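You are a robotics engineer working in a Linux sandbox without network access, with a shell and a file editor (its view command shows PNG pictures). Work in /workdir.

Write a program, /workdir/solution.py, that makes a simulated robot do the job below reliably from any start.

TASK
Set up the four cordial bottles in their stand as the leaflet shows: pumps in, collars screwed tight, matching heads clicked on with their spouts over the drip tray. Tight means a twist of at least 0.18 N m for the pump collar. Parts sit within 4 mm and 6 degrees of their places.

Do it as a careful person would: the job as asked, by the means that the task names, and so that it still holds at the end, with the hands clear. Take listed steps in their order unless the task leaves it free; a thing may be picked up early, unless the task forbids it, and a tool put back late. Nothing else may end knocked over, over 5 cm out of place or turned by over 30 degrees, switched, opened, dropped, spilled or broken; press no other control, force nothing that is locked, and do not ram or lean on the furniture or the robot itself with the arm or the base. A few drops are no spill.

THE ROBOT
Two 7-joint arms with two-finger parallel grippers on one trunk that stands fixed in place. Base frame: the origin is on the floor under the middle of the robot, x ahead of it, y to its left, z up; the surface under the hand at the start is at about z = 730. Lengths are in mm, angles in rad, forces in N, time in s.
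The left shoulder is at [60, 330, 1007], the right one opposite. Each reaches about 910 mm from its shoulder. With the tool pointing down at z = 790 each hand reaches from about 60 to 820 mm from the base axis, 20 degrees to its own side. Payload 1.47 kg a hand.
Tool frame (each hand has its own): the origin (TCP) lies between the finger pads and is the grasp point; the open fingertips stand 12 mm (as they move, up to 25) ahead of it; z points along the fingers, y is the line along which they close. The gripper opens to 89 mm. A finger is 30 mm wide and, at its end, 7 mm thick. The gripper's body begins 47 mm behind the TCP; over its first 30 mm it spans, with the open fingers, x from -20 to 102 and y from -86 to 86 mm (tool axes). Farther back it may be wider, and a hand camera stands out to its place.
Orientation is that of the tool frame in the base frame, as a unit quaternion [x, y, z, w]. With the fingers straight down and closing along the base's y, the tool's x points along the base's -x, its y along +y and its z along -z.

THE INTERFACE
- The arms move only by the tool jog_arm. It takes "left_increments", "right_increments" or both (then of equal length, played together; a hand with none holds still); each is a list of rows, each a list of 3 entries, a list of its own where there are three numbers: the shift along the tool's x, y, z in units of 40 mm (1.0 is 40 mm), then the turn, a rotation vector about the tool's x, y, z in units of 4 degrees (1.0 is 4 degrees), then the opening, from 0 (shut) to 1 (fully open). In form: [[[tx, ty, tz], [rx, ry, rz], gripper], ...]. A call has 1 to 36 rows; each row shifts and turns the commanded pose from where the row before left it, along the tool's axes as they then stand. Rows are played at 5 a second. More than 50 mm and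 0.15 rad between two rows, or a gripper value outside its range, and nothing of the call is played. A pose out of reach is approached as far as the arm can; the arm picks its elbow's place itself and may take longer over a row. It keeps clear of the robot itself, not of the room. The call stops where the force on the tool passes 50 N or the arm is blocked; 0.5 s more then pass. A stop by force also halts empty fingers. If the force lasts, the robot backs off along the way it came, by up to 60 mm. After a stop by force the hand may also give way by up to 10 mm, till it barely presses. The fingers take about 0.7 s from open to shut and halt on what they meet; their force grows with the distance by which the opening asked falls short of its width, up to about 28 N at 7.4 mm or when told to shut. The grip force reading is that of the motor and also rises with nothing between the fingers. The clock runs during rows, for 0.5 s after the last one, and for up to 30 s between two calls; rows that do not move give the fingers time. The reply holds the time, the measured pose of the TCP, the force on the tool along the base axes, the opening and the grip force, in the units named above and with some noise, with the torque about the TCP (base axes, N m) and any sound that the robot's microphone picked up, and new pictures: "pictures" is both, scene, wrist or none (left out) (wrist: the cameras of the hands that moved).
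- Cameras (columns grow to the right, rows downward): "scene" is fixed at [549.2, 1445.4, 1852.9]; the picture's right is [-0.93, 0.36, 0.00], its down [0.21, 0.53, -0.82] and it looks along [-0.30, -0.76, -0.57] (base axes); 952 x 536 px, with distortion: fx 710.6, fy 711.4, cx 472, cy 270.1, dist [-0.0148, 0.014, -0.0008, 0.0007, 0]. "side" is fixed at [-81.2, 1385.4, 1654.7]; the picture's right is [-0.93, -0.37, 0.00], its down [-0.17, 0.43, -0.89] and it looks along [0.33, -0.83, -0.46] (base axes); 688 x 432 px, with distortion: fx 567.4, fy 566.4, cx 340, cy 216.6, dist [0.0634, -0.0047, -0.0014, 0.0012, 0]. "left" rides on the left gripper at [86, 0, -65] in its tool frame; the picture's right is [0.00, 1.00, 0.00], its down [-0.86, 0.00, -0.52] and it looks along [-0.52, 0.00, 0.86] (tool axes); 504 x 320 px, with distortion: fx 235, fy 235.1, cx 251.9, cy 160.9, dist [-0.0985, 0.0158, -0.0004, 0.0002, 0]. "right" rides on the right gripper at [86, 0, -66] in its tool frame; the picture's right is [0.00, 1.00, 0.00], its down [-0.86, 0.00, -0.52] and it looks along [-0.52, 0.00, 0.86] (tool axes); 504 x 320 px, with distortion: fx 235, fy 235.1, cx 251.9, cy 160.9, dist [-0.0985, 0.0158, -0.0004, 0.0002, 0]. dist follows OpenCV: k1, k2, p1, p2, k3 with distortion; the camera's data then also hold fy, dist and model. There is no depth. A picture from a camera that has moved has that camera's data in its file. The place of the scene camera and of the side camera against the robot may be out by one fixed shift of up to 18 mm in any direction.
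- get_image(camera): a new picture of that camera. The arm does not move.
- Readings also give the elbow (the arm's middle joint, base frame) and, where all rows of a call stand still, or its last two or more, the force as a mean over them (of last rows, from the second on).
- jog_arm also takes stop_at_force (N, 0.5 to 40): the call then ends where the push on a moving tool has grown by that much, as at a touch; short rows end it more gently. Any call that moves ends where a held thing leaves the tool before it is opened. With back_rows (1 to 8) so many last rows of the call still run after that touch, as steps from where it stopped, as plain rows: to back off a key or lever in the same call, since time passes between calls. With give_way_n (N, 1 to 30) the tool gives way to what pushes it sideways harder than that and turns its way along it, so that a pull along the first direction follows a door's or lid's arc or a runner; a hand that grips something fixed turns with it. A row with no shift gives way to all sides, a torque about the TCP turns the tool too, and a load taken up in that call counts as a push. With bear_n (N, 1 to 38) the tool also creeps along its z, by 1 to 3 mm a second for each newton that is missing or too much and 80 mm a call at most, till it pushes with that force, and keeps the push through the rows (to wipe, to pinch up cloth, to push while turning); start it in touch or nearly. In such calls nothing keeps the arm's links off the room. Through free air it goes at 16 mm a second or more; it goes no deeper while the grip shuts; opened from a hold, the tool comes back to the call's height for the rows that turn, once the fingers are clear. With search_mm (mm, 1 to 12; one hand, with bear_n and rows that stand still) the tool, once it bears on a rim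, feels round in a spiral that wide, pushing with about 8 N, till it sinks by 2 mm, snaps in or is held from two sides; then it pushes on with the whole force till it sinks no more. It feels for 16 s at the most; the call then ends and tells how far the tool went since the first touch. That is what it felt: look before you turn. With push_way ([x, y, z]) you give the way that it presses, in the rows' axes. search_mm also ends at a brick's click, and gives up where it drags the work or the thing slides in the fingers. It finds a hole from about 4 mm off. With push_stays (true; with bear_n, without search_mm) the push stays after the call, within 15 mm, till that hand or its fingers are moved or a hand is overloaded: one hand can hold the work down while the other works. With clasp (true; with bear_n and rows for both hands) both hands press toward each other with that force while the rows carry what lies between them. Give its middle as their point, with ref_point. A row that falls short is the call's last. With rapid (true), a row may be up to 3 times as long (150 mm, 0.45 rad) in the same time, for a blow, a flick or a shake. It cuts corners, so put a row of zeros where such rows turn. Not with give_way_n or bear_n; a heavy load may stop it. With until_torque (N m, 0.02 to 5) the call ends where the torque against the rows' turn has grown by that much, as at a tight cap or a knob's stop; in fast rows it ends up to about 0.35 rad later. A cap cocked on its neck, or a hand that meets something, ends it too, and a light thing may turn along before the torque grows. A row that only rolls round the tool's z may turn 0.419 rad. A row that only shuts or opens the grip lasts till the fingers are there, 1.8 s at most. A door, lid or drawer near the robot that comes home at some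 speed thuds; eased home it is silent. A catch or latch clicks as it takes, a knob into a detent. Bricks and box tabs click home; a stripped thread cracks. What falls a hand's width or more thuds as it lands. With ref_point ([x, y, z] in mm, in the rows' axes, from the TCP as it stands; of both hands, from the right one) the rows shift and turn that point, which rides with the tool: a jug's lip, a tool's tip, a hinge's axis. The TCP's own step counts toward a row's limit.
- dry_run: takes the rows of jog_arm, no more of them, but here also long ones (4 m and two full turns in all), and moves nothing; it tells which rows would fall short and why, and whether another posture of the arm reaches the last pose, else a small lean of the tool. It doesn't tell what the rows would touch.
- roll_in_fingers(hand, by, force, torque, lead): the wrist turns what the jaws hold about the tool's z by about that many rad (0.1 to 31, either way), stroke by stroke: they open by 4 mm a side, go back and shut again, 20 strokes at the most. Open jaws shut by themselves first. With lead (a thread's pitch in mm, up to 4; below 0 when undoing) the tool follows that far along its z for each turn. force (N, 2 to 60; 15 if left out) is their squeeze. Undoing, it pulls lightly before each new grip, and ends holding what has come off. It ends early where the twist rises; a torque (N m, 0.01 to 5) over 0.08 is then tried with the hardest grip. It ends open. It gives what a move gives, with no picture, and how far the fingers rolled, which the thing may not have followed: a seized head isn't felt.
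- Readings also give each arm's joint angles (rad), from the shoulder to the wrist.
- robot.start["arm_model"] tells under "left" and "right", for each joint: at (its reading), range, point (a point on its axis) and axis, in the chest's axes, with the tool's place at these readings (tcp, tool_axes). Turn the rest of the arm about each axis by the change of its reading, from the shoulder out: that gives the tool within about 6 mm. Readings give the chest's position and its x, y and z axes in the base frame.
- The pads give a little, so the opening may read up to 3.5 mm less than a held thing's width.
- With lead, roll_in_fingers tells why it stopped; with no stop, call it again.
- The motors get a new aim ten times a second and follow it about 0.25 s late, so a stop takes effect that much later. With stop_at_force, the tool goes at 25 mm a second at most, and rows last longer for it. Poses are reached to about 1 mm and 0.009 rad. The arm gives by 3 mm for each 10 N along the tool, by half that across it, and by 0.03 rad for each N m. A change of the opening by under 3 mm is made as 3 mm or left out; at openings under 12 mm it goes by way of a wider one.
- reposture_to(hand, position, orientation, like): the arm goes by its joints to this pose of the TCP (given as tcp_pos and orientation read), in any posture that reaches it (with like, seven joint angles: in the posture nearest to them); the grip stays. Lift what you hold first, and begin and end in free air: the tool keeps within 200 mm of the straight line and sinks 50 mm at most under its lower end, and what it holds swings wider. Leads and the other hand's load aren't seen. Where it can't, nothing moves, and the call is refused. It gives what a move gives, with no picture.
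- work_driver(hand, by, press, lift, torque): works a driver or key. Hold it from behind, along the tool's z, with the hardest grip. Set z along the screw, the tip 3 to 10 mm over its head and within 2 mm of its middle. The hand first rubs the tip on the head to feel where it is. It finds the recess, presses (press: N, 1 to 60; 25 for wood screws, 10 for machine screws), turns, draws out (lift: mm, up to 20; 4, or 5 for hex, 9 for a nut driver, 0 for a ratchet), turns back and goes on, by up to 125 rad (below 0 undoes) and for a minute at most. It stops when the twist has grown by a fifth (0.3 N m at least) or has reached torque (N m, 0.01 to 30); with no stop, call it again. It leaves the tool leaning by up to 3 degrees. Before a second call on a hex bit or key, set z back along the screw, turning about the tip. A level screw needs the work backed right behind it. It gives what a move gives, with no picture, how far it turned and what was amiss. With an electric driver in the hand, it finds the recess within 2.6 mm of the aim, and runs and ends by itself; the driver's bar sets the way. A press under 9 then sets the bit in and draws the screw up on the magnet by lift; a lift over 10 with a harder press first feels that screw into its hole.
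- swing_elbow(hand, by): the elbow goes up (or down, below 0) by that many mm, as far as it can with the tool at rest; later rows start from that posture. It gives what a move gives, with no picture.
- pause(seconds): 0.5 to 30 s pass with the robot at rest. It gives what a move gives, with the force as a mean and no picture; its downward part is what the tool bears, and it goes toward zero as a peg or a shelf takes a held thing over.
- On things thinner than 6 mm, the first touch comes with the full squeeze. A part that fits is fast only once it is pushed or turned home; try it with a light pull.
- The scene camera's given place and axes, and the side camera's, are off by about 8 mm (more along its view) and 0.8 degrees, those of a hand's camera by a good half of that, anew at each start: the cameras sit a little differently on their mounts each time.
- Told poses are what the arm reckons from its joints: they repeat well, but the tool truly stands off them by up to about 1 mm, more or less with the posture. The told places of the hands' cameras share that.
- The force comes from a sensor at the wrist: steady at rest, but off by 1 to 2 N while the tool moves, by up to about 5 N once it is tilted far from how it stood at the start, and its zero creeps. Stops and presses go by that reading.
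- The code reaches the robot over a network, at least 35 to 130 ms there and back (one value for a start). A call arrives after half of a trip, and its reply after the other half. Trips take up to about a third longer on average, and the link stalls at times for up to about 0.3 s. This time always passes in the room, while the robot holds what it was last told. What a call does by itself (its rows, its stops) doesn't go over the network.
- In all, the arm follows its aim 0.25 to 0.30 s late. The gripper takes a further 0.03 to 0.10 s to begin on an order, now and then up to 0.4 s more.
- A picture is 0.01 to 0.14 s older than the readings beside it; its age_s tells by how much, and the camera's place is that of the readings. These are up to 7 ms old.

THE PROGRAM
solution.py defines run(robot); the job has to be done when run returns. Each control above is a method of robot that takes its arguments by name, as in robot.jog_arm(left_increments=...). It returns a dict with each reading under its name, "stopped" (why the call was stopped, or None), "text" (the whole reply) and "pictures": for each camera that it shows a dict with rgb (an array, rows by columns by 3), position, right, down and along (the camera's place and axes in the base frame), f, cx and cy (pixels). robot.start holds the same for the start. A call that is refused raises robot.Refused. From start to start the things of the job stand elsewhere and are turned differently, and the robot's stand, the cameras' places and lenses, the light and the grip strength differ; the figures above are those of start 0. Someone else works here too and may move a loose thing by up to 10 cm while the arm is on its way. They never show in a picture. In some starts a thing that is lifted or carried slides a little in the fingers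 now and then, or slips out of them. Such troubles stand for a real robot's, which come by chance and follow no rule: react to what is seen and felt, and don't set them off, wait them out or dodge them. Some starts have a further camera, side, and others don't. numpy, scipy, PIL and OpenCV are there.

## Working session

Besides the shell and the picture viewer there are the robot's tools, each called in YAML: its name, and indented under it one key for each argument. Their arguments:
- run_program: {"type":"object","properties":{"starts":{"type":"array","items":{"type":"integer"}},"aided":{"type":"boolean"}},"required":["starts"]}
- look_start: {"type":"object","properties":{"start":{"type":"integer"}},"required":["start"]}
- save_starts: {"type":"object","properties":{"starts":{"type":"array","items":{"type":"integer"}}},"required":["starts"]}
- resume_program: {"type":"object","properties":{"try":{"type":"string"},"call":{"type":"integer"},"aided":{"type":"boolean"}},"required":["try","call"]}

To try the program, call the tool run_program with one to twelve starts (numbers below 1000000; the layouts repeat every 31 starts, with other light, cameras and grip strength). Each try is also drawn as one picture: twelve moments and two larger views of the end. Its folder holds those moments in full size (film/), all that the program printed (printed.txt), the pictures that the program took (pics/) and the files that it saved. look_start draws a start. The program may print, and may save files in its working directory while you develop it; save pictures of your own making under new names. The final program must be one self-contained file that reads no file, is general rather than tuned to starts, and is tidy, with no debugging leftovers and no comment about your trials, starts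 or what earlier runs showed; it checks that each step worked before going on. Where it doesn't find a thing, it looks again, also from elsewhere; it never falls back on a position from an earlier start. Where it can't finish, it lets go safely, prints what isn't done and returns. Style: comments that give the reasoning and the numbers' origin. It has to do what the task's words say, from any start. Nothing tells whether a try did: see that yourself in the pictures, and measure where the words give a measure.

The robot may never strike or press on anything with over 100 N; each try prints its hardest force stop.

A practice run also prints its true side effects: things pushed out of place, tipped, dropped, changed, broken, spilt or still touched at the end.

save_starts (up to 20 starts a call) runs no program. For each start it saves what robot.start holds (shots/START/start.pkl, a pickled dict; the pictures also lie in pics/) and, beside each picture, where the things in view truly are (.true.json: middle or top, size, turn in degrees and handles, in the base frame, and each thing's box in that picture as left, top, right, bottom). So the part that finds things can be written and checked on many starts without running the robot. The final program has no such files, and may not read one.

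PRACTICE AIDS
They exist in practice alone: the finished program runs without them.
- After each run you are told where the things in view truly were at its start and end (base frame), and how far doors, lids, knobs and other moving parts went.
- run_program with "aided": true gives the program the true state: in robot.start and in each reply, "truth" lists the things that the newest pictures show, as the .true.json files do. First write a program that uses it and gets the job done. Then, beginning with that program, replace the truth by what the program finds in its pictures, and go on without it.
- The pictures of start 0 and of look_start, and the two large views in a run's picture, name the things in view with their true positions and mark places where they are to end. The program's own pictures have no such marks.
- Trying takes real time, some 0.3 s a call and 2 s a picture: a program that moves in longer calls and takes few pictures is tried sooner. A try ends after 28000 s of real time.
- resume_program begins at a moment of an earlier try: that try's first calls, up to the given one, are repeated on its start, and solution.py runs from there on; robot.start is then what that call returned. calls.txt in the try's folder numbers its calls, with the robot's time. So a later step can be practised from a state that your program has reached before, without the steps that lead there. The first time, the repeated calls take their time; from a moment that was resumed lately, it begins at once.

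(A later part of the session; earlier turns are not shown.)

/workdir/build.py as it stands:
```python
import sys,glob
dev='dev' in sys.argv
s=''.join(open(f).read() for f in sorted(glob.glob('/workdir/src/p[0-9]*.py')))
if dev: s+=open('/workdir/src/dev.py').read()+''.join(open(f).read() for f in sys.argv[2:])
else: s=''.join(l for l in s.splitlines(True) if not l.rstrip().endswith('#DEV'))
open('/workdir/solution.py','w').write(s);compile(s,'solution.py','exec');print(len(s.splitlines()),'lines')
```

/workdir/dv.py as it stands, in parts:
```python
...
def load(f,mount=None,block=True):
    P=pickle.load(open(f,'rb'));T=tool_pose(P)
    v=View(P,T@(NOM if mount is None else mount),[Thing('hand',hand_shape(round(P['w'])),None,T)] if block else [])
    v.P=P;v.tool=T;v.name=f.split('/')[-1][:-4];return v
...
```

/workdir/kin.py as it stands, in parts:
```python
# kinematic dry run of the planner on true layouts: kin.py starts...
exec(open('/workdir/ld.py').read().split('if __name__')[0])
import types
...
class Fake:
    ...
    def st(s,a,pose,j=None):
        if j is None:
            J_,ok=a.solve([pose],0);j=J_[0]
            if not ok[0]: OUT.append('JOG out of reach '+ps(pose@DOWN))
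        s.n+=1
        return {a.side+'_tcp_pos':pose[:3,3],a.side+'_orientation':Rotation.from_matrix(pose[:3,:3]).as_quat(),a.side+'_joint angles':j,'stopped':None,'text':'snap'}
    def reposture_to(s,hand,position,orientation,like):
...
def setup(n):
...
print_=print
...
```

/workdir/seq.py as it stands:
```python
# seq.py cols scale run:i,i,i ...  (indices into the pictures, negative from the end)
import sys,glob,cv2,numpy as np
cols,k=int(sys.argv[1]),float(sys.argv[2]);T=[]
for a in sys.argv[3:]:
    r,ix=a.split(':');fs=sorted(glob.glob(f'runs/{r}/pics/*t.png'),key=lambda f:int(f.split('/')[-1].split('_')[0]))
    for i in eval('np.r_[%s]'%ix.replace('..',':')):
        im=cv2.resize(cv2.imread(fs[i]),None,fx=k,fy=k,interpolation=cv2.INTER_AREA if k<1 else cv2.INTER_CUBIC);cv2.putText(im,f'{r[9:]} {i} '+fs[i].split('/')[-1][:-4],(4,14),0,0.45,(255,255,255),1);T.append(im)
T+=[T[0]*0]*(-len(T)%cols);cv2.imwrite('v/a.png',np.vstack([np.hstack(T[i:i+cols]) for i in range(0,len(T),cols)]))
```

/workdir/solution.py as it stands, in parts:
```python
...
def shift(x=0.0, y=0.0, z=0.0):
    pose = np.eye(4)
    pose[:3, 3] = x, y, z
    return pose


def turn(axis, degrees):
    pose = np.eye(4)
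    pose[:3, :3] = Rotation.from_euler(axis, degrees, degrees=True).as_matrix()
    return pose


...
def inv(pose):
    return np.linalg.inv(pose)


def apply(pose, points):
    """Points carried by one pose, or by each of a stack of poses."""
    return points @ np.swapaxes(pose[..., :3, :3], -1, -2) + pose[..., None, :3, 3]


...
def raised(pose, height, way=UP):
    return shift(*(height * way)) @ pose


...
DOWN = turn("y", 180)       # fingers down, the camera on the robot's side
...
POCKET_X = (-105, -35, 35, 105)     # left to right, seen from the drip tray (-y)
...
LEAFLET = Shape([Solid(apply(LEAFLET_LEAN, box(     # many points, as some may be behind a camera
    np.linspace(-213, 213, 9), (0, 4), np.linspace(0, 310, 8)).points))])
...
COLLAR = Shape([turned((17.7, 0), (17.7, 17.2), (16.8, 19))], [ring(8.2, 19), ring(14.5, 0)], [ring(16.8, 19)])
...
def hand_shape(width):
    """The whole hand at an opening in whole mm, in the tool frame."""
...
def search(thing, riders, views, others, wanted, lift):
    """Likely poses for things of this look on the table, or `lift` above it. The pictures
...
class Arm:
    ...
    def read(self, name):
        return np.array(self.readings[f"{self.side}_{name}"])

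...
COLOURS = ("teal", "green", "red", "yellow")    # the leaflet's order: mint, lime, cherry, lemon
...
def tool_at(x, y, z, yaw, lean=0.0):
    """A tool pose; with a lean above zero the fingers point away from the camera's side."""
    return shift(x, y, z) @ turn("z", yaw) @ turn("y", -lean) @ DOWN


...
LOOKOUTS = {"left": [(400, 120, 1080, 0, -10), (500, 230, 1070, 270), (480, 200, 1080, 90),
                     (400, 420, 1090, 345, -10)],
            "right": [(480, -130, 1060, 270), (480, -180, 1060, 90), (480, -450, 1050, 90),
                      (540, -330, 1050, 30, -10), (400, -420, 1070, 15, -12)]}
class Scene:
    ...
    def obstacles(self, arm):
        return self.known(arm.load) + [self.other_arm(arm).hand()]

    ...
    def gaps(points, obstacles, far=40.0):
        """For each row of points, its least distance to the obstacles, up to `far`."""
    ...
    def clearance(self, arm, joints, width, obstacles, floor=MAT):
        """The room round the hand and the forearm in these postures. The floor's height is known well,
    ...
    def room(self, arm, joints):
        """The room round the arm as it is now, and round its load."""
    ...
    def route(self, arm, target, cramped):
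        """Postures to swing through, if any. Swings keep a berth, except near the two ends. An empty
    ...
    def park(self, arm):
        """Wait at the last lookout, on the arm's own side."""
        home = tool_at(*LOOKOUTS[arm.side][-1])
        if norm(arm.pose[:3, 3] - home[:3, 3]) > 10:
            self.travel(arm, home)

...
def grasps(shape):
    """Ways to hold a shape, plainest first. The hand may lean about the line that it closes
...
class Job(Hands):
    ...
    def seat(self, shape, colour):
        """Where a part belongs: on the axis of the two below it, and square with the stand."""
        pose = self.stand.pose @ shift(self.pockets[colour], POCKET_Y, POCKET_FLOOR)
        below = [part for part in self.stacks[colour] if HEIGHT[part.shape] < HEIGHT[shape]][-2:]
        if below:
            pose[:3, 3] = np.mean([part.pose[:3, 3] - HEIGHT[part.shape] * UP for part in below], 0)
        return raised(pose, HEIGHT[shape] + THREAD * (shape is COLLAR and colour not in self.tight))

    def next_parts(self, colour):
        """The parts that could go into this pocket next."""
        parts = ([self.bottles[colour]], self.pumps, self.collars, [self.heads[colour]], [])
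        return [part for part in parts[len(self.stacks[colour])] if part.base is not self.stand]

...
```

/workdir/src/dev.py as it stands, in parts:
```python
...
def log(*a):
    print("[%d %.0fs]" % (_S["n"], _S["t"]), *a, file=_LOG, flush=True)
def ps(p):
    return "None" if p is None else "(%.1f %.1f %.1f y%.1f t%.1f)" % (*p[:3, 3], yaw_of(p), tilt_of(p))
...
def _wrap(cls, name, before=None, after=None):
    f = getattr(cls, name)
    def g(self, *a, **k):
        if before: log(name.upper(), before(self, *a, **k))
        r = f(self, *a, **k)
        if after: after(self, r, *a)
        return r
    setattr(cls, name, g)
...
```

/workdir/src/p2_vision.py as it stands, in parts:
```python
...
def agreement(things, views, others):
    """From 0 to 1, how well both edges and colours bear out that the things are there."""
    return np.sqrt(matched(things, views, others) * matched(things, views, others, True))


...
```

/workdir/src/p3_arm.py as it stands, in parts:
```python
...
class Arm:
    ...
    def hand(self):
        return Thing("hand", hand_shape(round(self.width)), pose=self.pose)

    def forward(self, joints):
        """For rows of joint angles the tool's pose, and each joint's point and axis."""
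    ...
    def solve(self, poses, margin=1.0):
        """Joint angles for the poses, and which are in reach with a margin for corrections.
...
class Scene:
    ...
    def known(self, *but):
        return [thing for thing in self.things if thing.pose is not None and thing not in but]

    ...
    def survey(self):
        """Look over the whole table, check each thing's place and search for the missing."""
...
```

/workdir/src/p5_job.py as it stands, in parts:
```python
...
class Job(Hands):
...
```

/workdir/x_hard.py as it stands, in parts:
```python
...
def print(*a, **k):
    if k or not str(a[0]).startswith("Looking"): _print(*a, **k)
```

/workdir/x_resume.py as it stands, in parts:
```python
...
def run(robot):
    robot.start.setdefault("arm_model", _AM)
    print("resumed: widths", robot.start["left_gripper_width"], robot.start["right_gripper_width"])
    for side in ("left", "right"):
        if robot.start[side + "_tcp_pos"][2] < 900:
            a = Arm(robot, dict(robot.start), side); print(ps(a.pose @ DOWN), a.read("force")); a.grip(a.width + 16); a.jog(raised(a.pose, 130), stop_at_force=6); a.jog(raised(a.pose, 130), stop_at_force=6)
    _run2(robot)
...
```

View /workdir/v/a.png

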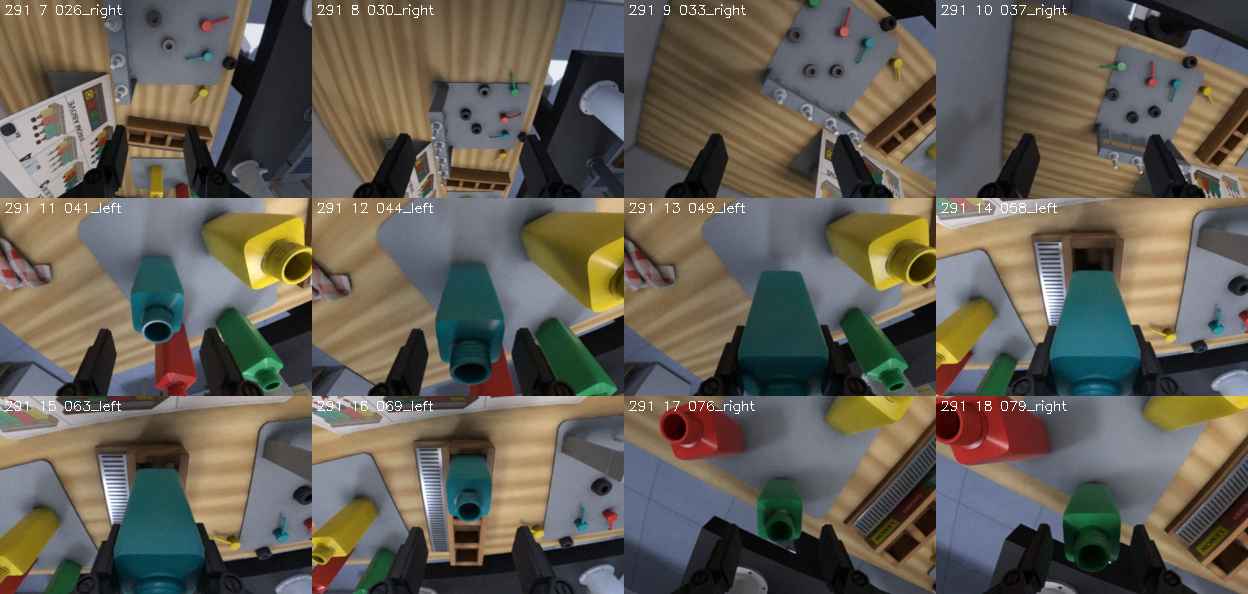

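```bash
cd /workdir && python3 - <<'E'
import glob
fs=sorted(glob.glob('runs/042_start291/pics/*t.png'),key=lambda f:int(f.split('/')[-1].split('_')[0]))
print([(i,f.split('/')[-1]) for i,f in enumerate(fs) if 268<int(f.split('/')[-1].split('_')[0])<346])
E
python3 seq.py 4 0.62 042_start291:57..65 && sed -n 284,340p runs/042_start291/calls.txt | awk '{printf "%s:%s%s ", $1,$2,substr($4,1,2)}'; python3 - <<'E'
import json,numpy as np
for n in (286,291,294,296,335,344):
    J=json.load(open(f'/workdir/runs/042_start291/pics/{n}_left.json'));print(n,np.round(J['position']),np.round(J['along'],2))
E
```

```text
[(59, '270_left.png'), (60, '272_left.png'), (61, '276_left.png'), (62, '281_left.png'), (63, '286_left.png'), (64, '291_left.png'), (65, '294_left.png'), (66, '296_left.png'), (67, '335_left.png'), (68, '344_left.png')]
284:630.9jo 285:631.9jo 286:635.6jo 287:636.6jo 288:642.1jo 289:643.0jo 290:646.2jo 291:647.2jo 292:648.2jo 293:649.1jo 294:665.8jo 295:670.4jo 296:675.3re 297:676.8re 298:678.3re 299:680.4re 300:681.6jo 301:682.4jo 302:688.5re 303:689.8jo 304:690.6jo 305:694.9re 306:696.1jo 307:696.9jo 308:702.2re 309:703.0jo 310:703.9jo 311:709.1re 312:710.1jo 313:710.9jo 314:715.2re 315:716.5jo 316:717.3jo 317:719.7re 318:721.7jo 319:722.5jo 320:725.0re 321:725.8jo 322:726.6jo 323:728.8re 324:730.4jo 325:731.2jo 326:750.9jo 327:754.4re 328:755.6re 329:756.4jo 330:758.6jo 331:759.5jo 332:761.4jo 333:762.9jo 334:764.3jo 335:765.2jo 336:770.3jo 337:771.5re 338:774.4jo 339:775.6re 340:776.5jo 286 [ 619.   43. 1036.] [-0.47  0.21 -0.85]
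291 [ 619.   42. 1014.] [-0.47  0.21 -0.86]
294 [ 619.   43. 1014.] [-0.47  0.21 -0.86]
296 [ 619.   42. 1000.] [-0.47  0.21 -0.85]
335 [ 498.    4. 1014.] [ 0.26  0.44 -0.86]
344 [ 327.  121. 1161.] [ 0.36 -0.   -0.93]
```

View /workdir/v/a.png

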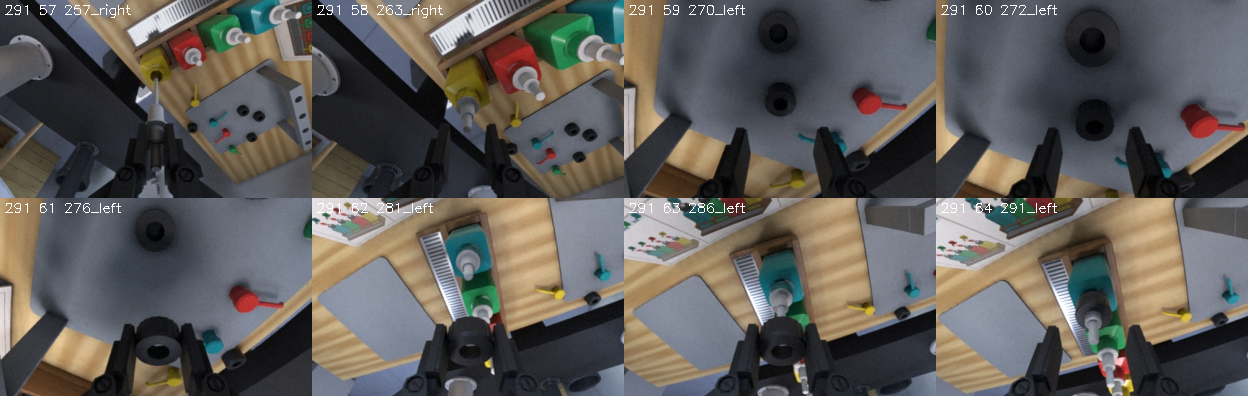

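```bash
cd /workdir && cat > t52.py <<'E'
import sys;sys.argv=sys.argv[:1]
exec(open('/workdir/kin.py').read().split("if __name__=='__main__':\n  for")[0])
OUT=[]
def staged(n):
    J,R=setup(n);J.home={J.rack:J.rack.pose,J.stand:J.stand.pose};J.pockets=dict(zip(COLOURS,POCKET_X))
    for l in range(2):
        for c in COLOURS:
            p=J.next_parts(c)[0];p.pose=J.seat(p.shape,c);p.base=J.stand;J.stacks[c].append(p)
    return J,R
g=grasps(COLLAR)[0]
s=''
for n in range(31):
    J,R=staged(n);m=[]
    for c in COLOURS:
        T=np.array([J.seat(COLLAR,c)@turn('z',a)@g.pose for a in range(0,360,10)])
        m.append(J.gaps(apply(T,hand_shape(52).skin),[J.leaflet],150.0).min())
    s+='%d:%.0f '%(n,min(m))
print_(s)
J,R=staged(12);a=J.arms[0];print_('leaflet',ps(J.leaflet.pose),apply(J.leaflet.pose,LEAFLET.points).max(0).round())
p=J.next_parts('teal')[0];p.pose=raised(J.seat(COLLAR,'teal'),-6);p.base=J.stand;J.stacks['teal'].append(p)
J.park(J.arms[1])
import json
C=json.load(open('runs/042_start291/pics/335_left.json'));cam=shift(*C['position']);cam[:3,:3]=Rotation.from_matrix(np.transpose([C[k] for k in('right','down','along')])).as_matrix()
tool=cam@inv(NOM);print_(ps(tool@DOWN))
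for h in (0,30,60):
    a.readings.update(R.st(a,raised(tool,h)));a.readings['left_gripper_width']=52
    j=a.read('joint angles');t=tool_at(*LOOKOUTS['left'][0]);t2=tool_at(*LOOKOUTS['left'][-1])
    print_(h,j.round(2),'room',J.room(a,j[None]).round(1),[(o.name,J.clearance(a,j[None],52,[o]).round()[0]) for o in J.obstacles(a) if J.clearance(a,j[None],52,[o])<30],[len(J.route(a,x,c)) for x in(t,t2) for c in (0,1)])
E
python3 build.py dev >/dev/null && timeout 400 python3 t52.py 2>&1 | tail -12; python3 build.py; cmp solution.py solution_042.py
```

```text
Traceback (most recent call last):
  File "/workdir/t52.py", line 16, in <module>
    m.append(J.gaps(apply(T,hand_shape(52).skin),[J.leaflet],150.0).min())
             ~~~~~~^^^^^^^^^^^^^^^^^^^^^^^^^^^^^^^^^^^^^^^^^^^^^^^^
  File "<string>", line 225, in gaps
  File "<string>", line 53, in apply
TypeError: 'NoneType' object is not subscriptable
1973 lines
```

```bash
cd /workdir && sed -i 's/    J,R=staged(n);m=\[\]/    J,R=staged(n);m=[]\n    if J.leaflet.pose is None: s+="%d:- "%n;continue/' t52.py && python3 build.py dev >/dev/null && timeout 400 python3 t52.py 2>&1 | tail -12; python3 build.py; cmp solution.py solution_042.py
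```

```text
0:150 1:- 2:- 3:147 4:150 5:- 6:144 7:136 8:- 9:150 10:134 11:- 12:- 13:- 14:144 15:- 16:150 17:150 18:150 19:- 20:- 21:150 22:150 23:- 24:118 25:- 26:150 27:- 28:131 29:150 30:150 
Traceback (most recent call last):
  File "/workdir/t52.py", line 20, in <module>
    J,R=staged(12);a=J.arms[0];print_('leaflet',ps(J.leaflet.pose),apply(J.leaflet.pose,LEAFLET.points).max(0).round())
                                                                   ~~~~~^^^^^^^^^^^^^^^^^^^^^^^^^^^^^^^
  File "<string>", line 53, in apply
TypeError: 'NoneType' object is not subscriptable
1973 lines
```

```bash
cd /workdir && cat build.py; grep -n "def _wrap" -A14 src/*.py dev*.py 2>/dev/null | cut -c1-200 | head -30; cat > x_way.py <<'E'
def _why(s, r, arm, target, cramped):
    if not r:
        j = arm.read("joint angles")[None]; jt = arm.solve([target], 0.3)[0]
        log("NOWAY", arm.side, cramped, ps(arm.pose @ DOWN), j.round(2), "model", ps(arm.forward(j)[0][0] @ DOWN), "w", arm.width, "room", s.room(arm, j).round(1), "to", ps(target @ DOWN), jt.round(2), s.room(arm, jt).round(1),
            [(o.name, ps(o.pose), s.clearance(arm, j, arm.width, [o]).round()[0]) for o in s.obstacles(arm) if s.clearance(arm, j, arm.width, [o]) < 30])
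        pickle.dump(dict(poses=[t.pose for t in s.things], rd={k: v for k, v in arm.readings.items() if k.startswith(("left_", "right_"))}, side=arm.side, target=target), open("noway%d.pkl" % _S["n"], "wb"))
_wrap(Scene, "route", None, _why)
E
python3 build.py dev x_way.py
```

```text
import sys,glob
dev='dev' in sys.argv
s=''.join(open(f).read() for f in sorted(glob.glob('/workdir/src/p[0-9]*.py')))
if dev: s+=open('/workdir/src/dev.py').read()+''.join(open(f).read() for f in sys.argv[2:])
else: s=''.join(l for l in s.splitlines(True) if not l.rstrip().endswith('#DEV'))
open('/workdir/solution.py','w').write(s);compile(s,'solution.py','exec');print(len(s.splitlines()),'lines')
src/dev.py:57:def _wrap(cls, name, before=None, after=None):
src/dev.py-58-    f = getattr(cls, name)
src/dev.py-59-    def g(self, *a, **k):
src/dev.py-60-        if before: log(name.upper(), before(self, *a, **k))
src/dev.py-61-        r = f(self, *a, **k)
src/dev.py-62-        if after: after(self, r, *a)
src/dev.py-63-        return r
src/dev.py-64-    setattr(cls, name, g)
src/dev.py-65-def _stance(s):
src/dev.py-66-    return "none" if not s.arm else "%s cost %.1f grasp %.1f foot %d tool %s way %s" % (s.arm.side, s.cost, s.grasp.cost, s.grasp.by_foot, ps(s.tool @ DOWN), s.way.round(2))
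src/dev.py-67-def _stock(self, views):
src/dev.py-68-    for t in self.things:
src/dev.py-69-        log("   stock", t.name, ps(t.pose), "" if t.pose is None else "agr %.2f %s" % (agreement(t, views, self.known(t)), terr(t)))
src/dev.py-70-_wrap(Scene, "survey", None, _stock)
src/dev.py-71-_wrap(Hands, "take", lambda s, p, stance, r: p.name + " " + _stance(stance))
2074 lines
```

run_program:
  starts: [291,288]
  aided: true

```text
start 291: the program ran to its end; ended at 1271 s after 599 calls; force stops 0; side effects: none; picture: runs/043_start291/film.png
truly, at the start (base frame, mm): bottle stand middle [440.0, 121.0, 758.0], turned 171.0 degrees; cordial bottle middle [470.0, 440.0, 807.0], turned -120.0 degrees; pump middle [550.0, -137.0, 825.0], turned -90.0 degrees; cordial bottle middle [302.0, 357.0, 807.0], turned -62.0 degrees; pump middle [550.0, -199.0, 825.0], turned -90.0 degrees; cordial bottle middle [343.0, 479.0, 807.0], turned 129.0 degrees; pump middle [550.0, -261.0, 825.0], turned -90.0 degrees; cordial bottle middle [473.0, 327.0, 807.0], turned -91.0 degrees; pump middle [550.0, -323.0, 825.0], turned -90.0 degrees; pump collar middle [449.0, -203.0, 745.0], turned -91.0 degrees; pump head middle [369.0, -176.0, 748.0], turned 101.0 degrees; pump collar middle [277.0, -161.0, 743.0], turned 120.0 degrees; pump head middle [353.0, -374.0, 748.0], turned 19.0 degrees; pump collar middle [486.0, -264.0, 745.0], turned -93.0 degrees; pump head middle [342.0, -261.0, 748.0], turned -69.0 degrees; pump collar middle [432.0, -348.0, 745.0], turned 58.0 degrees
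truly, at the end (base frame, mm): bottle stand middle [441.0, 121.0, 758.0], turned 170.0 degrees; cordial bottle middle [540.0, 77.0, 817.0], turned -101.0 degrees; pump middle [401.0, 99.0, 847.0], turned -71.0 degrees; cordial bottle middle [471.0, 88.0, 817.0], turned -101.0 degrees; pump middle [471.0, 88.0, 847.0], turned -57.0 degrees; cordial bottle middle [402.0, 100.0, 817.0], turned 79.0 degrees; pump middle [540.0, 78.0, 847.0], turned -75.0 degrees; cordial bottle middle [332.0, 112.0, 817.0], turned -101.0 degrees; pump middle [333.0, 112.0, 847.0], turned -35.0 degrees; pump collar middle [540.0, 77.0, 883.0], turned -60.0 degrees; pump head middle [544.0, 100.0, 929.0], turned 170.0 degrees; pump collar middle [402.0, 100.0, 883.0], turned -120.0 degrees; pump head middle [474.0, 111.0, 929.0], turned 171.0 degrees; pump collar middle [332.0, 112.0, 883.0], turned 25.0 degrees; pump head middle [405.0, 122.0, 929.0], turned 171.0 degrees; pump collar middle [471.0, 88.0, 883.0], turned 133.0 degrees

start 288: the program ran to its end; ended at 1342 s after 637 calls; force stops 0; side effects: none; picture: runs/043_start288/film.png
truly, at the start (base frame, mm): bottle stand middle [524.0, 28.0, 758.0], turned -87.0 degrees; cordial bottle middle [500.0, 349.0, 807.0], turned 122.0 degrees; pump middle [600.0, -187.0, 825.0], turned -90.0 degrees; cordial bottle middle [381.0, 365.0, 807.0], turned -60.0 degrees; pump middle [600.0, -249.0, 825.0], turned -90.0 degrees; cordial bottle middle [395.0, 127.0, 756.0], turned -82.0 degrees; pump middle [600.0, -311.0, 825.0], turned -90.0 degrees; cordial bottle middle [484.0, 264.0, 807.0], turned 146.0 degrees; pump middle [600.0, -373.0, 825.0], turned -90.0 degrees; pump collar middle [415.0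, -364.0, 745.0], turned -103.0 degrees; pump head middle [379.0, -222.0, 748.0], turned -172.0 degrees; pump collar middle [507.0, -171.0, 745.0], turned -150.0 degrees; pump head middle [554.0, -362.0, 748.0], turned 174.0 degrees; pump collar middle [336.0, -364.0, 744.0], turned -123.0 degrees; pump head middle [393.0, -134.0, 748.0], turned -136.0 degrees; pump collar middle [452.0, -425.0, 744.0], turned -166.0 degrees
truly, at the end (base frame, mm): bottle stand middle [524.0, 28.0, 758.0], turned -87.0 degrees; cordial bottle middle [547.0, 134.0, 817.0], turned 1.0 degrees; pump middle [550.0, 65.0, 847.0], turned -72.0 degrees; cordial bottle middle [550.0, 65.0, 817.0], turned -179.0 degrees; pump middle [547.0, 135.0, 847.0], turned -57.0 degrees; cordial bottle middle [553.0, -5.0, 817.0], turned 91.0 degrees; pump middle [557.0, -76.0, 847.0], turned -68.0 degrees; cordial bottle middle [557.0, -75.0, 817.0], turned 91.0 degrees; pump middle [553.0, -6.0, 847.0], turned -53.0 degrees; pump collar middle [547.0, 134.0, 883.0], turned -105.0 degrees; pump head middle [524.0, 134.0, 929.0], turned -87.0 degrees; pump collar middle [550.0, 65.0, 883.0], turned -124.0 degrees; pump head middle [528.0, 64.0, 929.0], turned -87.0 degrees; pump collar middle [557.0, -75.0, 883.0], turned 98.0 degrees; pump head middle [530.0, -7.0, 929.0], turned -87.0 degrees; pump collar middle [553.0, -5.0, 883.0], turned -78.0 degrees
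```

```bash
cd /workdir && grep -m3 "stock \(stand\|leaflet\|pump rack\)" runs/043_start291/log.txt | cut -c1-100; grep -n -m1 -B8 -A16 "left\? roll\|l roll" runs/043_start291/log.txt | cut -c1-210; cat > t53.py <<'E'
exec(open('/workdir/t52.py').read().split("g=grasps")[0])
import re,json
J,R=staged(12);a=J.arms[0]
m=re.search(r'stock leaflet \((\S+) (\S+) (\S+) y(\S+)',open('runs/043_start291/log.txt').read());x,y,z,w=map(float,m.groups());J.leaflet.pose=shift(x,y,z)@turn('z',w)
p=J.next_parts('teal')[0];p.pose=raised(J.seat(COLLAR,'teal'),-6);p.base=J.stand;J.stacks['teal'].append(p)
J.park(J.arms[1])
C=json.load(open('runs/042_start291/pics/335_left.json'));cam=shift(*C['position']);cam[:3,:3]=Rotation.from_matrix(np.transpose([C[k] for k in('right','down','along')])).as_matrix()
tool=cam@inv(NOM);print_(ps(tool@DOWN))
for h in (0,30,60):
    a.readings.update(R.st(a,raised(tool,h)));a.readings['left_gripper_width']=52
    j=a.read('joint angles');t=tool_at(*LOOKOUTS['left'][0]);t2=tool_at(*LOOKOUTS['left'][-1])
    print_(h,j.round(2),'room',J.room(a,j[None]).round(1),[(o.name,J.clearance(a,j[None],52,[o]).round()[0]) for o in J.obstacles(a) if J.clearance(a,j[None],52,[o])<30],[len(J.route(a,x,c)) for x in(t,t2) for c in (0,1)])
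E
timeout 400 python3 t53.py 2>&1 | tail; python3 build.py; cmp solution.py solution_042.py
```

```text
[29 59s]    stock stand (439.9 121.5 730.0 y170.6 t0.0) agr 0.55 ERR [-0.1  0.5  0. ] tilt 0
[29 59s]    stock pump rack (550.2 -229.5 736.0 y90.0 t0.0) agr 0.60 
[29 59s]    stock leaflet (623.6 89.5 730.0 y-92.0 t0.0) agr 0.45 
414-[258 494s]   refit#95 collar (539.6 77.7 880.0 y170.5 t0.0) d [-0.2  0.3  0. ] agr 0.53 ERR [-0.4  0.7  0.5] tilt 0
415-[259 496s]      . l jog_ {'stop_at_force': 6} (539.4 77.3 933.9 y155.4 t0.4) w 51.9 F [0.3 0.1 0.3] T [-0.01  0.05  0.02] 
416-[260 496s]      . l jog_  (539.3 77.3 933.8 y155.4 t0.4) w 51.9 F [0.5 0.1 0.2] T [-0.01  0.07  0.02] 
417-[260 496s]   refit#96 stand (440.8 121.6 730.0 y170.6 t0.0) d [ 0.  -0.1  0. ] agr 0.44 ERR [0.8 0.6 0. ] tilt 0
418-[260 496s]   refit#97 pump (538.7 77.9 766.0 y170.6 t0.0) d [-1.2  0.6  0. ] agr 0.5 ERR [-0.3  0.9  0.1] tilt 0
419-[260 496s]   refit#98 collar (539.7 77.6 880.0 y170.6 t0.0) d [-0.2  0.3 -0. ] agr 0.54 ERR [-0.3  0.6  0.5] tilt 0
420-[261 499s]      . l jog_ {'stop_at_force': 6} (539.8 77.8 921.5 y155.8 t0.2) w 51.9 F [0.1 0.3 0.3] T [-0.02  0.02  0.02] 
421-[262 500s]      . l jog_ {'stop_at_force': 6} (539.7 77.5 908.1 y155.8 t0.2) w 51.9 F [ 0.3 -0.2  0.2] T [0.03 0.03 0.01] 
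422:[263 546s]      . l roll {'by': 11.766370614359172} (539.3 76.3 903.5 y23.8 t1.1) w 54.0 F [0.5 0.2 0.1] T [-0.02  0.08  0.02] fingers rolled: 11.764 | strokes: 5
423-[264 551s]      . l jog_  (539.6 76.6 903.9 y145.0 t0.8) w 50.7 F [-0.1  0.3  0.1] T [-0.03  0.    0.02] 
424-[265 552s]      . l jog_  (539.5 76.4 903.8 y144.9 t0.8) w 36.0 F [0.1 0.3 0. ] T [-0.03  0.04  0.02] 
425-[266 557s]      . l jog_  (539.9 77.0 903.4 y92.9 t0.8) w 36.0 F [0.3 0.1 0.5] T [-0.02  0.02  0.01] stopped in row 25 (left hand): the torque grew by the amount asked; the commanded pose is now the measure
426-[267 558s]      . l jog_  (540.1 76.6 903.3 y93.0 t0.8) w 36.0 F [-1.   0.6  4.7] T [0.07 0.16 0.03] 
427-[268 561s]      . l jog_  (540.2 76.5 903.4 y89.6 t0.9) w 36.0 F [0.  0.2 0.7] T [-0.06  0.03  0.02] stopped in row 9 (left hand): the torque grew by the amount asked; the commanded pose is now the measured
428-[269 563s]      . l jog_  (540.2 76.5 903.4 y89.6 t0.9) w 51.9 F [0.1 0.2 0. ] T [-0.03  0.03  0.01] 
429-[270 564s]      . l jog_  (540.1 76.1 943.5 y89.6 t0.8) w 51.9 F [0.5 0.4 0. ] T [-0.05  0.09  0.01] 
430-[271 564s]      . l jog_  (540.4 76.2 943.5 y89.6 t0.9) w 51.9 F [0.4 0.2 0. ] T [-0.02  0.07  0.01] 
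431-[271 564s]   refit#99 stand (440.4 120.9 730.0 y170.6 t0.0) d [-0.4 -0.7  0. ] agr 0.38 ERR [ 0.4 -0.1  0. ] tilt 0
432-[271 564s]   refit#100 pump (539.5 77.6 766.0 y170.6 t0.0) d [0. 1. 0.] agr 0.48 ERR [0.5 0.6 0.1] tilt 0
433-[271 564s]   refit#101 collar (539.3 76.7 874.0 y170.6 t0.0) d [-0.2  0.1 -0. ] agr 0.5 ERR [ 0.3 -0.3  0.5] tilt 0
434-[271 564s] INSTALL collar -> green cpu 136
435-[272 580s]      . l repo  (400.3 420.1 1090.0 y-15.0 t10.0) w 51.9 F [-0.2  0.4  0. ] T [-0.04 -0.03  0.02] 
436-[272 580s] TAKE collar right cost 10.2 grasp 0.0 foot 0 tool (432.1 -347.4 763.9 y150.0 t0.0) way [0. 0. 1.]
437-[273 582s]      . r jog_  (399.9 -419.6 1070.4 y15.1 t12.1) w 51.6 F [ 0.   0.1 -0.8] T [-0.01  0.02 -0.01] 
438-[274 585s]      . r repo  (432.1 -348.0 928.8 y150.0 t0.3) w 51.6 F [ 0.1  0.  -0.4] T [0.02 0.   0.  ] 
(540.3 78.5 946.2 y60.3 t0.8)
0 [ 0.48  0.25  0.    1.79  0.01  1.1  -1.62] room [21.7] [('pump', 22.0), ('pump', 28.0)] [2, 2, 2, 2]
30 [ 0.48  0.23  0.    1.73  0.01  1.18 -1.62] room [35.2] [] [2, 2, 2, 2]
60 [ 0.48  0.22  0.    1.66  0.01  1.26 -1.61] room [40.] [] [2, 2, 2, 2]
1973 lines
```

save_starts:
  starts: [283,284,285,286,287,288,289,290,291,292,293,294]

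```text
shots/283: start.pkl, pics/000_scene.true.json, pics/000_right.true.json, pics/000_left.true.json, pics/000_side.true.json
shots/284: start.pkl, pics/000_scene.true.json, pics/000_right.true.json, pics/000_left.true.json, pics/000_side.true.json
shots/285: start.pkl, pics/000_scene.true.json, pics/000_right.true.json, pics/000_left.true.json, pics/000_side.true.json
shots/286: start.pkl, pics/000_scene.true.json, pics/000_right.true.json, pics/000_left.true.json, pics/000_side.true.json
shots/287: start.pkl, pics/000_scene.true.json, pics/000_right.true.json, pics/000_left.true.json, pics/000_side.true.json
shots/288: start.pkl, pics/000_scene.true.json, pics/000_right.true.json, pics/000_left.true.json, pics/000_side.true.json
shots/289: start.pkl, pics/000_scene.true.json, pics/000_right.true.json, pics/000_left.true.json, pics/000_side.true.json
shots/290: start.pkl, pics/000_scene.true.json, pics/000_right.true.json, pics/000_left.true.json, pics/000_side.true.json
shots/291: start.pkl, pics/000_scene.true.json, pics/000_right.true.json, pics/000_left.true.json, pics/000_side.true.json
shots/292: start.pkl, pics/000_scene.true.json, pics/000_right.true.json, pics/000_left.true.json, pics/000_side.true.json
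shots/293: start.pkl, pics/000_scene.true.json, pics/000_right.true.json, pics/000_left.true.json, pics/000_side.true.json
shots/294: start.pkl, pics/000_scene.true.json, pics/000_right.true.json, pics/000_left.true.json, pics/000_side.true.json
```

```bash
cd /workdir && cat ld.py | head -30; grep -n "LEAFLET" src/p1_shapes.py src/p2_vision.py; grep -n "^def search" -A62 src/p2_vision.py
```

```text
# offline access to dev-run shots
import os;os.environ["OMP_NUM_THREADS"]=os.environ["OPENBLAS_NUM_THREADS"]="1"
import pickle,glob,time,sys
exec(open('/workdir/dv.py').read().replace('p[12]*','p[1-9]*'))
np.set_printoptions(suppress=True, linewidth=200, legacy="1.25")
def log(*a): print(*a)
def dev_fit(*a): pass
def dev_hold(*a): pass
def blank():
    return [Thing("stand", STAND, "brown"), Thing("pump rack", RACK, "edge"),Thing("leaflet", LEAFLET, "white")]+[Thing(c+" bottle",BOTTLE,c) for c in COLS]+[Thing("pump",PUMP,"white") for c in COLS]+[Thing(c+" head",HEAD,c) for c in COLS]+[Thing("collar",COLLAR,"black") for c in COLS]
def shot(run,n,load=True):
    d=glob.glob(f'/workdir/runs/{run}')[0];D=pickle.load(open(f'{d}/s{n:04d}.pkl','rb'))
    if D['mount'] is None:
        for f in sorted(glob.glob(d+'/s0*.pkl')):
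            E=pickle.load(open(f,'rb'))
            if E['side']==D['side'] and E['mount'] is not None: D['mount'],D['gain']=E['mount'],E['gain'];break
    P=D['P'];P['rgb']=cv2.imdecode(P['rgb'],1);T=blank()
    for t,p in zip(T,D['things']): t.pose=p
    hand=Thing('hand',hand_shape(round(D['w'])),None,D['pose'])
    v=View(P,D['pose']@D['mount'],[hand]+([T[D['load']]] if load and D['load'] is not None else []),D['gain'])
    v.D=D;v.T=T;v.true=true_things(D['truth']) if D['truth'] else [];v.n=n;v.hand=hand
    return v
def shots(run): return [int(f[-8:-4]) for f in sorted(glob.glob(glob.glob(f'/workdir/runs/{run}')[0]+'/s[0-9]*.pkl'))]
def ps(p): return "None" if p is None else "(%.1f %.1f %.1f y%.1f t%.1f)" % (*p[:3, 3], yaw_of(p), tilt_of(p))
if __name__=='__main__':
    # ld.py run k [t|b|n] n n n
    ims=[]
    for n in sys.argv[4:]:
        v=shot(sys.argv[1],int(n));ims.append(draw(v,{'t':v.true,'b':[t for t in v.T if t.pose is not None],'n':[]}[sys.argv[3]],float(sys.argv[2])))
    mont(ims,'/workdir/v/a.png',2 if len(ims)<5 else 3,1,sys.argv[4:])
src/p1_shapes.py:169:LEAFLET_LEAN = shift(z=4) @ turn("x", -32)
src/p1_shapes.py:170:LEAFLET = Shape([Solid(apply(LEAFLET_LEAN, box(     # many points, as some may be behind a camera
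src/p1_shapes.py:191:    STAND: [(shift(z=TABLE), 360)], LEAFLET: [(shift(z=TABLE), 360)], RACK: [(shift(z=MAT), 180)],
src/p2_vision.py:342:    if shape is LEAFLET:        # only its margin is plain white
src/p2_vision.py:345:        return [apply(rest @ LEAFLET_LEAN @ shift(z=156), margin * scale) for scale in (1, 1.08)]
363:def search(thing, riders, views, others, wanted, lift):
364-    """Likely poses for things of this look on the table, or `lift` above it. The pictures
365-    vote on a grid for the colour, and each way of resting is swept over the votes at all
366-    turns. Bottles that ride on the thing hide much of it, so their colours count too."""
367-    depths = [np.where(view.clear, view.depth(others), 0) for view in views]
368-
369-    @functools.lru_cache(None)
370-    def votes(colour, z):
371-        points = np.float32(np.insert(GRID, 2, z, -1))
372-        total, count = 0, 0.5   # half a vote against, so that barely seen places lose
373-        for view, depth in zip(views, depths):
374-            pixels = view.project(points)
375-            seen = sample(depth, pixels) > norm(points - view.eye) - 6
376-            total, count = total + seen * sample(view.mask(colour), pixels), count + seen
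377-        return (np.pad(np.float32(total / count), 75),
378-                np.pad(np.float32((total + 0.25) / count) ** 2, 75, constant_values=1))
379-
380-    def mean_vote(points, layer, colour=thing.colour):
381-        return sum(votes(colour, int(z * CELL))[layer][75 + i:75 + i + len(GRID), 75 + j:75 + j + GRID.shape[1]]
382-                   for i, j, z in np.int32(np.round(points / CELL))) / len(points)
383-
384-    for number, (rest, span) in enumerate(RESTS[thing.shape]):
385-        inner, outer = probes(thing.shape, number)
386-        middle = inner[:, :2].mean(0)
387-        peaks = []
388-        for yaw in np.arange(0, span, np.degrees(2 * CELL / norm(inner[:, :2] - middle).max())):
389-            spin = turn("z", yaw) @ shift(*-middle, lift)
390-            score = mean_vote(apply(spin, inner), 0) - np.sqrt(mean_vote(apply(spin, outer), 1))
391-            for bottle in (rider for rider in riders if rider.shape is BOTTLE):
392-                points = apply(spin @ rest @ inv(thing.pose) @ bottle.pose, ring(20, 100)[::4])
393-                score += mean_vote(points, 0, bottle.colour) / 2
394-            for _ in range(wanted + 2):
395-                i, j = np.unravel_index(score.argmax(), score.shape)
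396-                peaks.append((score[i, j], shift(*GRID[i, j]) @ spin))
397-                cv2.circle(score, (j, i), 6, -9, -1)
398-        tried = []
399-        for _, place in sorted(peaks, key=lambda peak: -peak[0]):
400-            points = apply(place, inner)
401-            if len(tried) < wanted + 3 and all(norm(points - p).mean() > 25 for p in tried):
402-                tried.append(points)
403-                yield place @ rest
404-
405-
406-def calibrate(views, widths, mount):
407-    """The camera's true pose on the hand, from how it sees the fingers. It is off the
408-    told one by some 4 mm and 0.3 degrees along and about each axis."""
409-    fingers = [[Thing("fingers", Shape(finger_solids(w)), "black", np.eye(4))] for w in widths]
410-    return inv(fit(list(zip(views, fingers)), mount, [4] * 3 + [0.005] * 3, reach=30)) @ mount
411-
412-
413-def true_up(views, things, mount):
414-    """The fingers fix the camera's direction only roughly. Things of known height, seen
415-    from opposite sides, correct it. The views are changed to suit."""
416-    tools = [view.pose @ inv(mount) for view in views]
417-    for view in views:
418-        view.pose = mount
419-    sights = [(view, [thing.at(inv(tool) @ thing.pose) for thing in things]) for view, tool in zip(views, tools)]
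420-    mount = inv(fit(sights, shift(z=10), (0, 0, 0, 0.005, 0.005, 0.005), reach=4)) @ mount
421-    for view, tool in zip(views, tools):
422-        view.pose = tool @ mount
423-    return mount
```

```bash
cd /workdir && sed -n 166,176p src/p1_shapes.py && cat > rp.py <<'E'
# replay the first survey of a final-build run from its pictures: rp.py RUN start...
import sys;A=sys.argv[1:];sys.argv=sys.argv[:1]
exec(open('/workdir/ld.py').read().split('if __name__')[0])
import json,types
def campose(C):
    c=shift(*C['position']);c[:3,:3]=Rotation.from_matrix(np.transpose([C[k] for k in('right','down','along')])).as_matrix();return c
def replay(run,n):
    R=types.SimpleNamespace(start=pickle.load(open(f'shots/{n}/start.pkl','rb')));J=Job(R)
    J.fs=[f for f in sorted(glob.glob(f'runs/{run}_start{n}/pics/*t.png'),key=lambda f:int(f.split('/')[-1].split('_')[0])) if '/000_' not in f]
    J.travel=J.park=lambda *a:0
    for a in J.arms:
        a.told=inv(a.pose)@campose(R.start['pictures'][a.side])
        def snap(a=a):
            f=J.fs.pop(0);assert a.side in f,f;P=json.load(open(f[:-3]+'json'));P['rgb']=cv2.imread(f)[:,:,::-1];p=campose(P)@inv(a.told)
            a.readings[a.side+'_tcp_pos']=p[:3,3];a.readings[a.side+'_orientation']=Rotation.from_matrix(p[:3,:3]).as_quat();return P,a.hand()
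        a.snapshot=snap;a.grip=lambda w,a=a:a.readings.update({a.side+'_gripper_width':w})
    J.views=J.survey();return J
if __name__=='__main__':
    for n in A[1:]:
        J=replay(A[0],int(n));print(n,*['%s %s %.2f'%(t.name[:5],ps(t.pose),agreement(t,J.views,J.known(t)) if t.pose is not None else 0) for t in J.things[:3]],flush=True)
E
(timeout 500 python3 rp.py 042 291 283 284 285 286 287 > /tmp/a.txt 2>&1 &  timeout 500 python3 rp.py 042 288 289 290 292 293 294 > /tmp/b.txt 2>&1; wait); cat /tmp/a.txt /tmp/b.txt | cut -c1-200
```

```text
RACK = Shape([box((-130, 130), (-15, 15), (108, 130)),
              box((-130, -122), (-15, 15), (0, 109)), box((122, 130), (-15, 15), (0, 109))],
             [rectangle((-130, 130), (-15, 15), 130)])
LEAFLET_LEAN = shift(z=4) @ turn("x", -32)
LEAFLET = Shape([Solid(apply(LEAFLET_LEAN, box(     # many points, as some may be behind a camera
    np.linspace(-213, 213, 9), (0, 4), np.linspace(0, 310, 8)).points))])
BOTTLE = Shape([Solid(ring(5.5, 0, 22.8), ring(8.2, 2.4, 25.5), ring(8.2, 116.4, 25.5), ring(15.8, 123.6)),
                turned((13.4, 120), (13.4, 142))], [ring(10.5, 142), ring(8, 117.7, 23.7)])
PUMP = Shape([turned((3.2, 0), (3.2, 84)), turned((3.2, 78.5), (8.3, 88.3), (8.3, 123)),    # tube, body
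              turned((13.1, 121.6), (13.1, 122.6), (12.4, 123.3)),                          # flange
              turned((7.5, 123), (7.5, 140.5), (6.7, 141.3)), turned((4, 140), (4, 161.1), (3, 162.1))],
291 stand (439.7 122.4 730.0 y170.6 t0.0) 0.55 pump  (550.5 -229.0 736.0 y90.1 t0.0) 0.59 leafl (623.5 90.7 730.0 y-92.1 t0.0) 0.43
283 stand (594.8 138.1 730.0 y-86.2 t0.0) 0.57 pump  (684.0 -180.1 736.0 y87.7 t0.0) 0.65 leafl (804.0 68.2 730.0 y-106.1 t0.0) 0.47
284 stand (630.8 127.6 730.0 y-93.8 t0.0) 0.52 pump  (700.6 -185.0 736.0 y90.9 t0.0) 0.74 leafl (816.3 49.4 730.0 y-104.3 t0.0) 0.49
285 stand (521.9 111.4 730.0 y-173.1 t0.0) 0.55 pump  (653.1 -230.7 736.0 y89.8 t0.0) 0.62 leafl (747.2 102.1 730.0 y-97.8 t0.0) 0.52
286 stand (585.2 206.9 730.0 y172.7 t0.0) 0.52 pump  (688.1 -183.3 736.0 y90.0 t0.0) 0.73 leafl (793.5 197.1 730.0 y-94.5 t0.0) 0.53
287 stand (507.4 85.9 730.0 y-97.5 t0.0) 0.53 pump  (600.0 -229.4 736.0 y90.1 t0.0) 0.68 leafl (671.7 73.4 730.0 y-90.2 t0.0) 0.44
288 stand (523.4 28.9 730.0 y-87.4 t0.0) 0.51 pump  (599.6 -279.2 736.0 y90.0 t0.0) 0.54 leafl (726.0 -27.4 730.0 y-93.0 t0.0) 0.42
289 stand (642.2 37.0 730.0 y-83.8 t0.0) 0.54 pump  (701.1 -278.5 736.0 y90.0 t0.0) 0.71 leafl (791.0 41.0 730.0 y-93.7 t0.0) 0.49
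290 stand (510.8 131.8 730.0 y-90.0 t0.0) 0.55 pump  (599.5 -178.6 736.0 y90.2 t0.0) 0.60 leafl (695.0 49.8 730.0 y-85.0 t0.0) 0.46
292 stand (480.6 128.5 730.0 y-87.4 t0.0) 0.49 pump  (601.9 -178.6 736.0 y90.1 t0.0) 0.64 leafl (685.7 214.5 730.0 y-88.6 t0.0) 0.43
293 stand (477.4 26.8 730.0 y15.0 t0.0) 0.55 pump  (600.0 -280.5 736.0 y90.0 t0.0) 0.65 leafl (695.3 7.7 730.0 y-83.7 t0.0) 0.44
294 stand (526.5 99.8 730.0 y168.2 t0.0) 0.51 pump  (655.3 -185.4 736.0 y90.0 t0.0) 0.63 leafl (750.2 67.2 730.0 y-91.2 t0.0) 0.42
```

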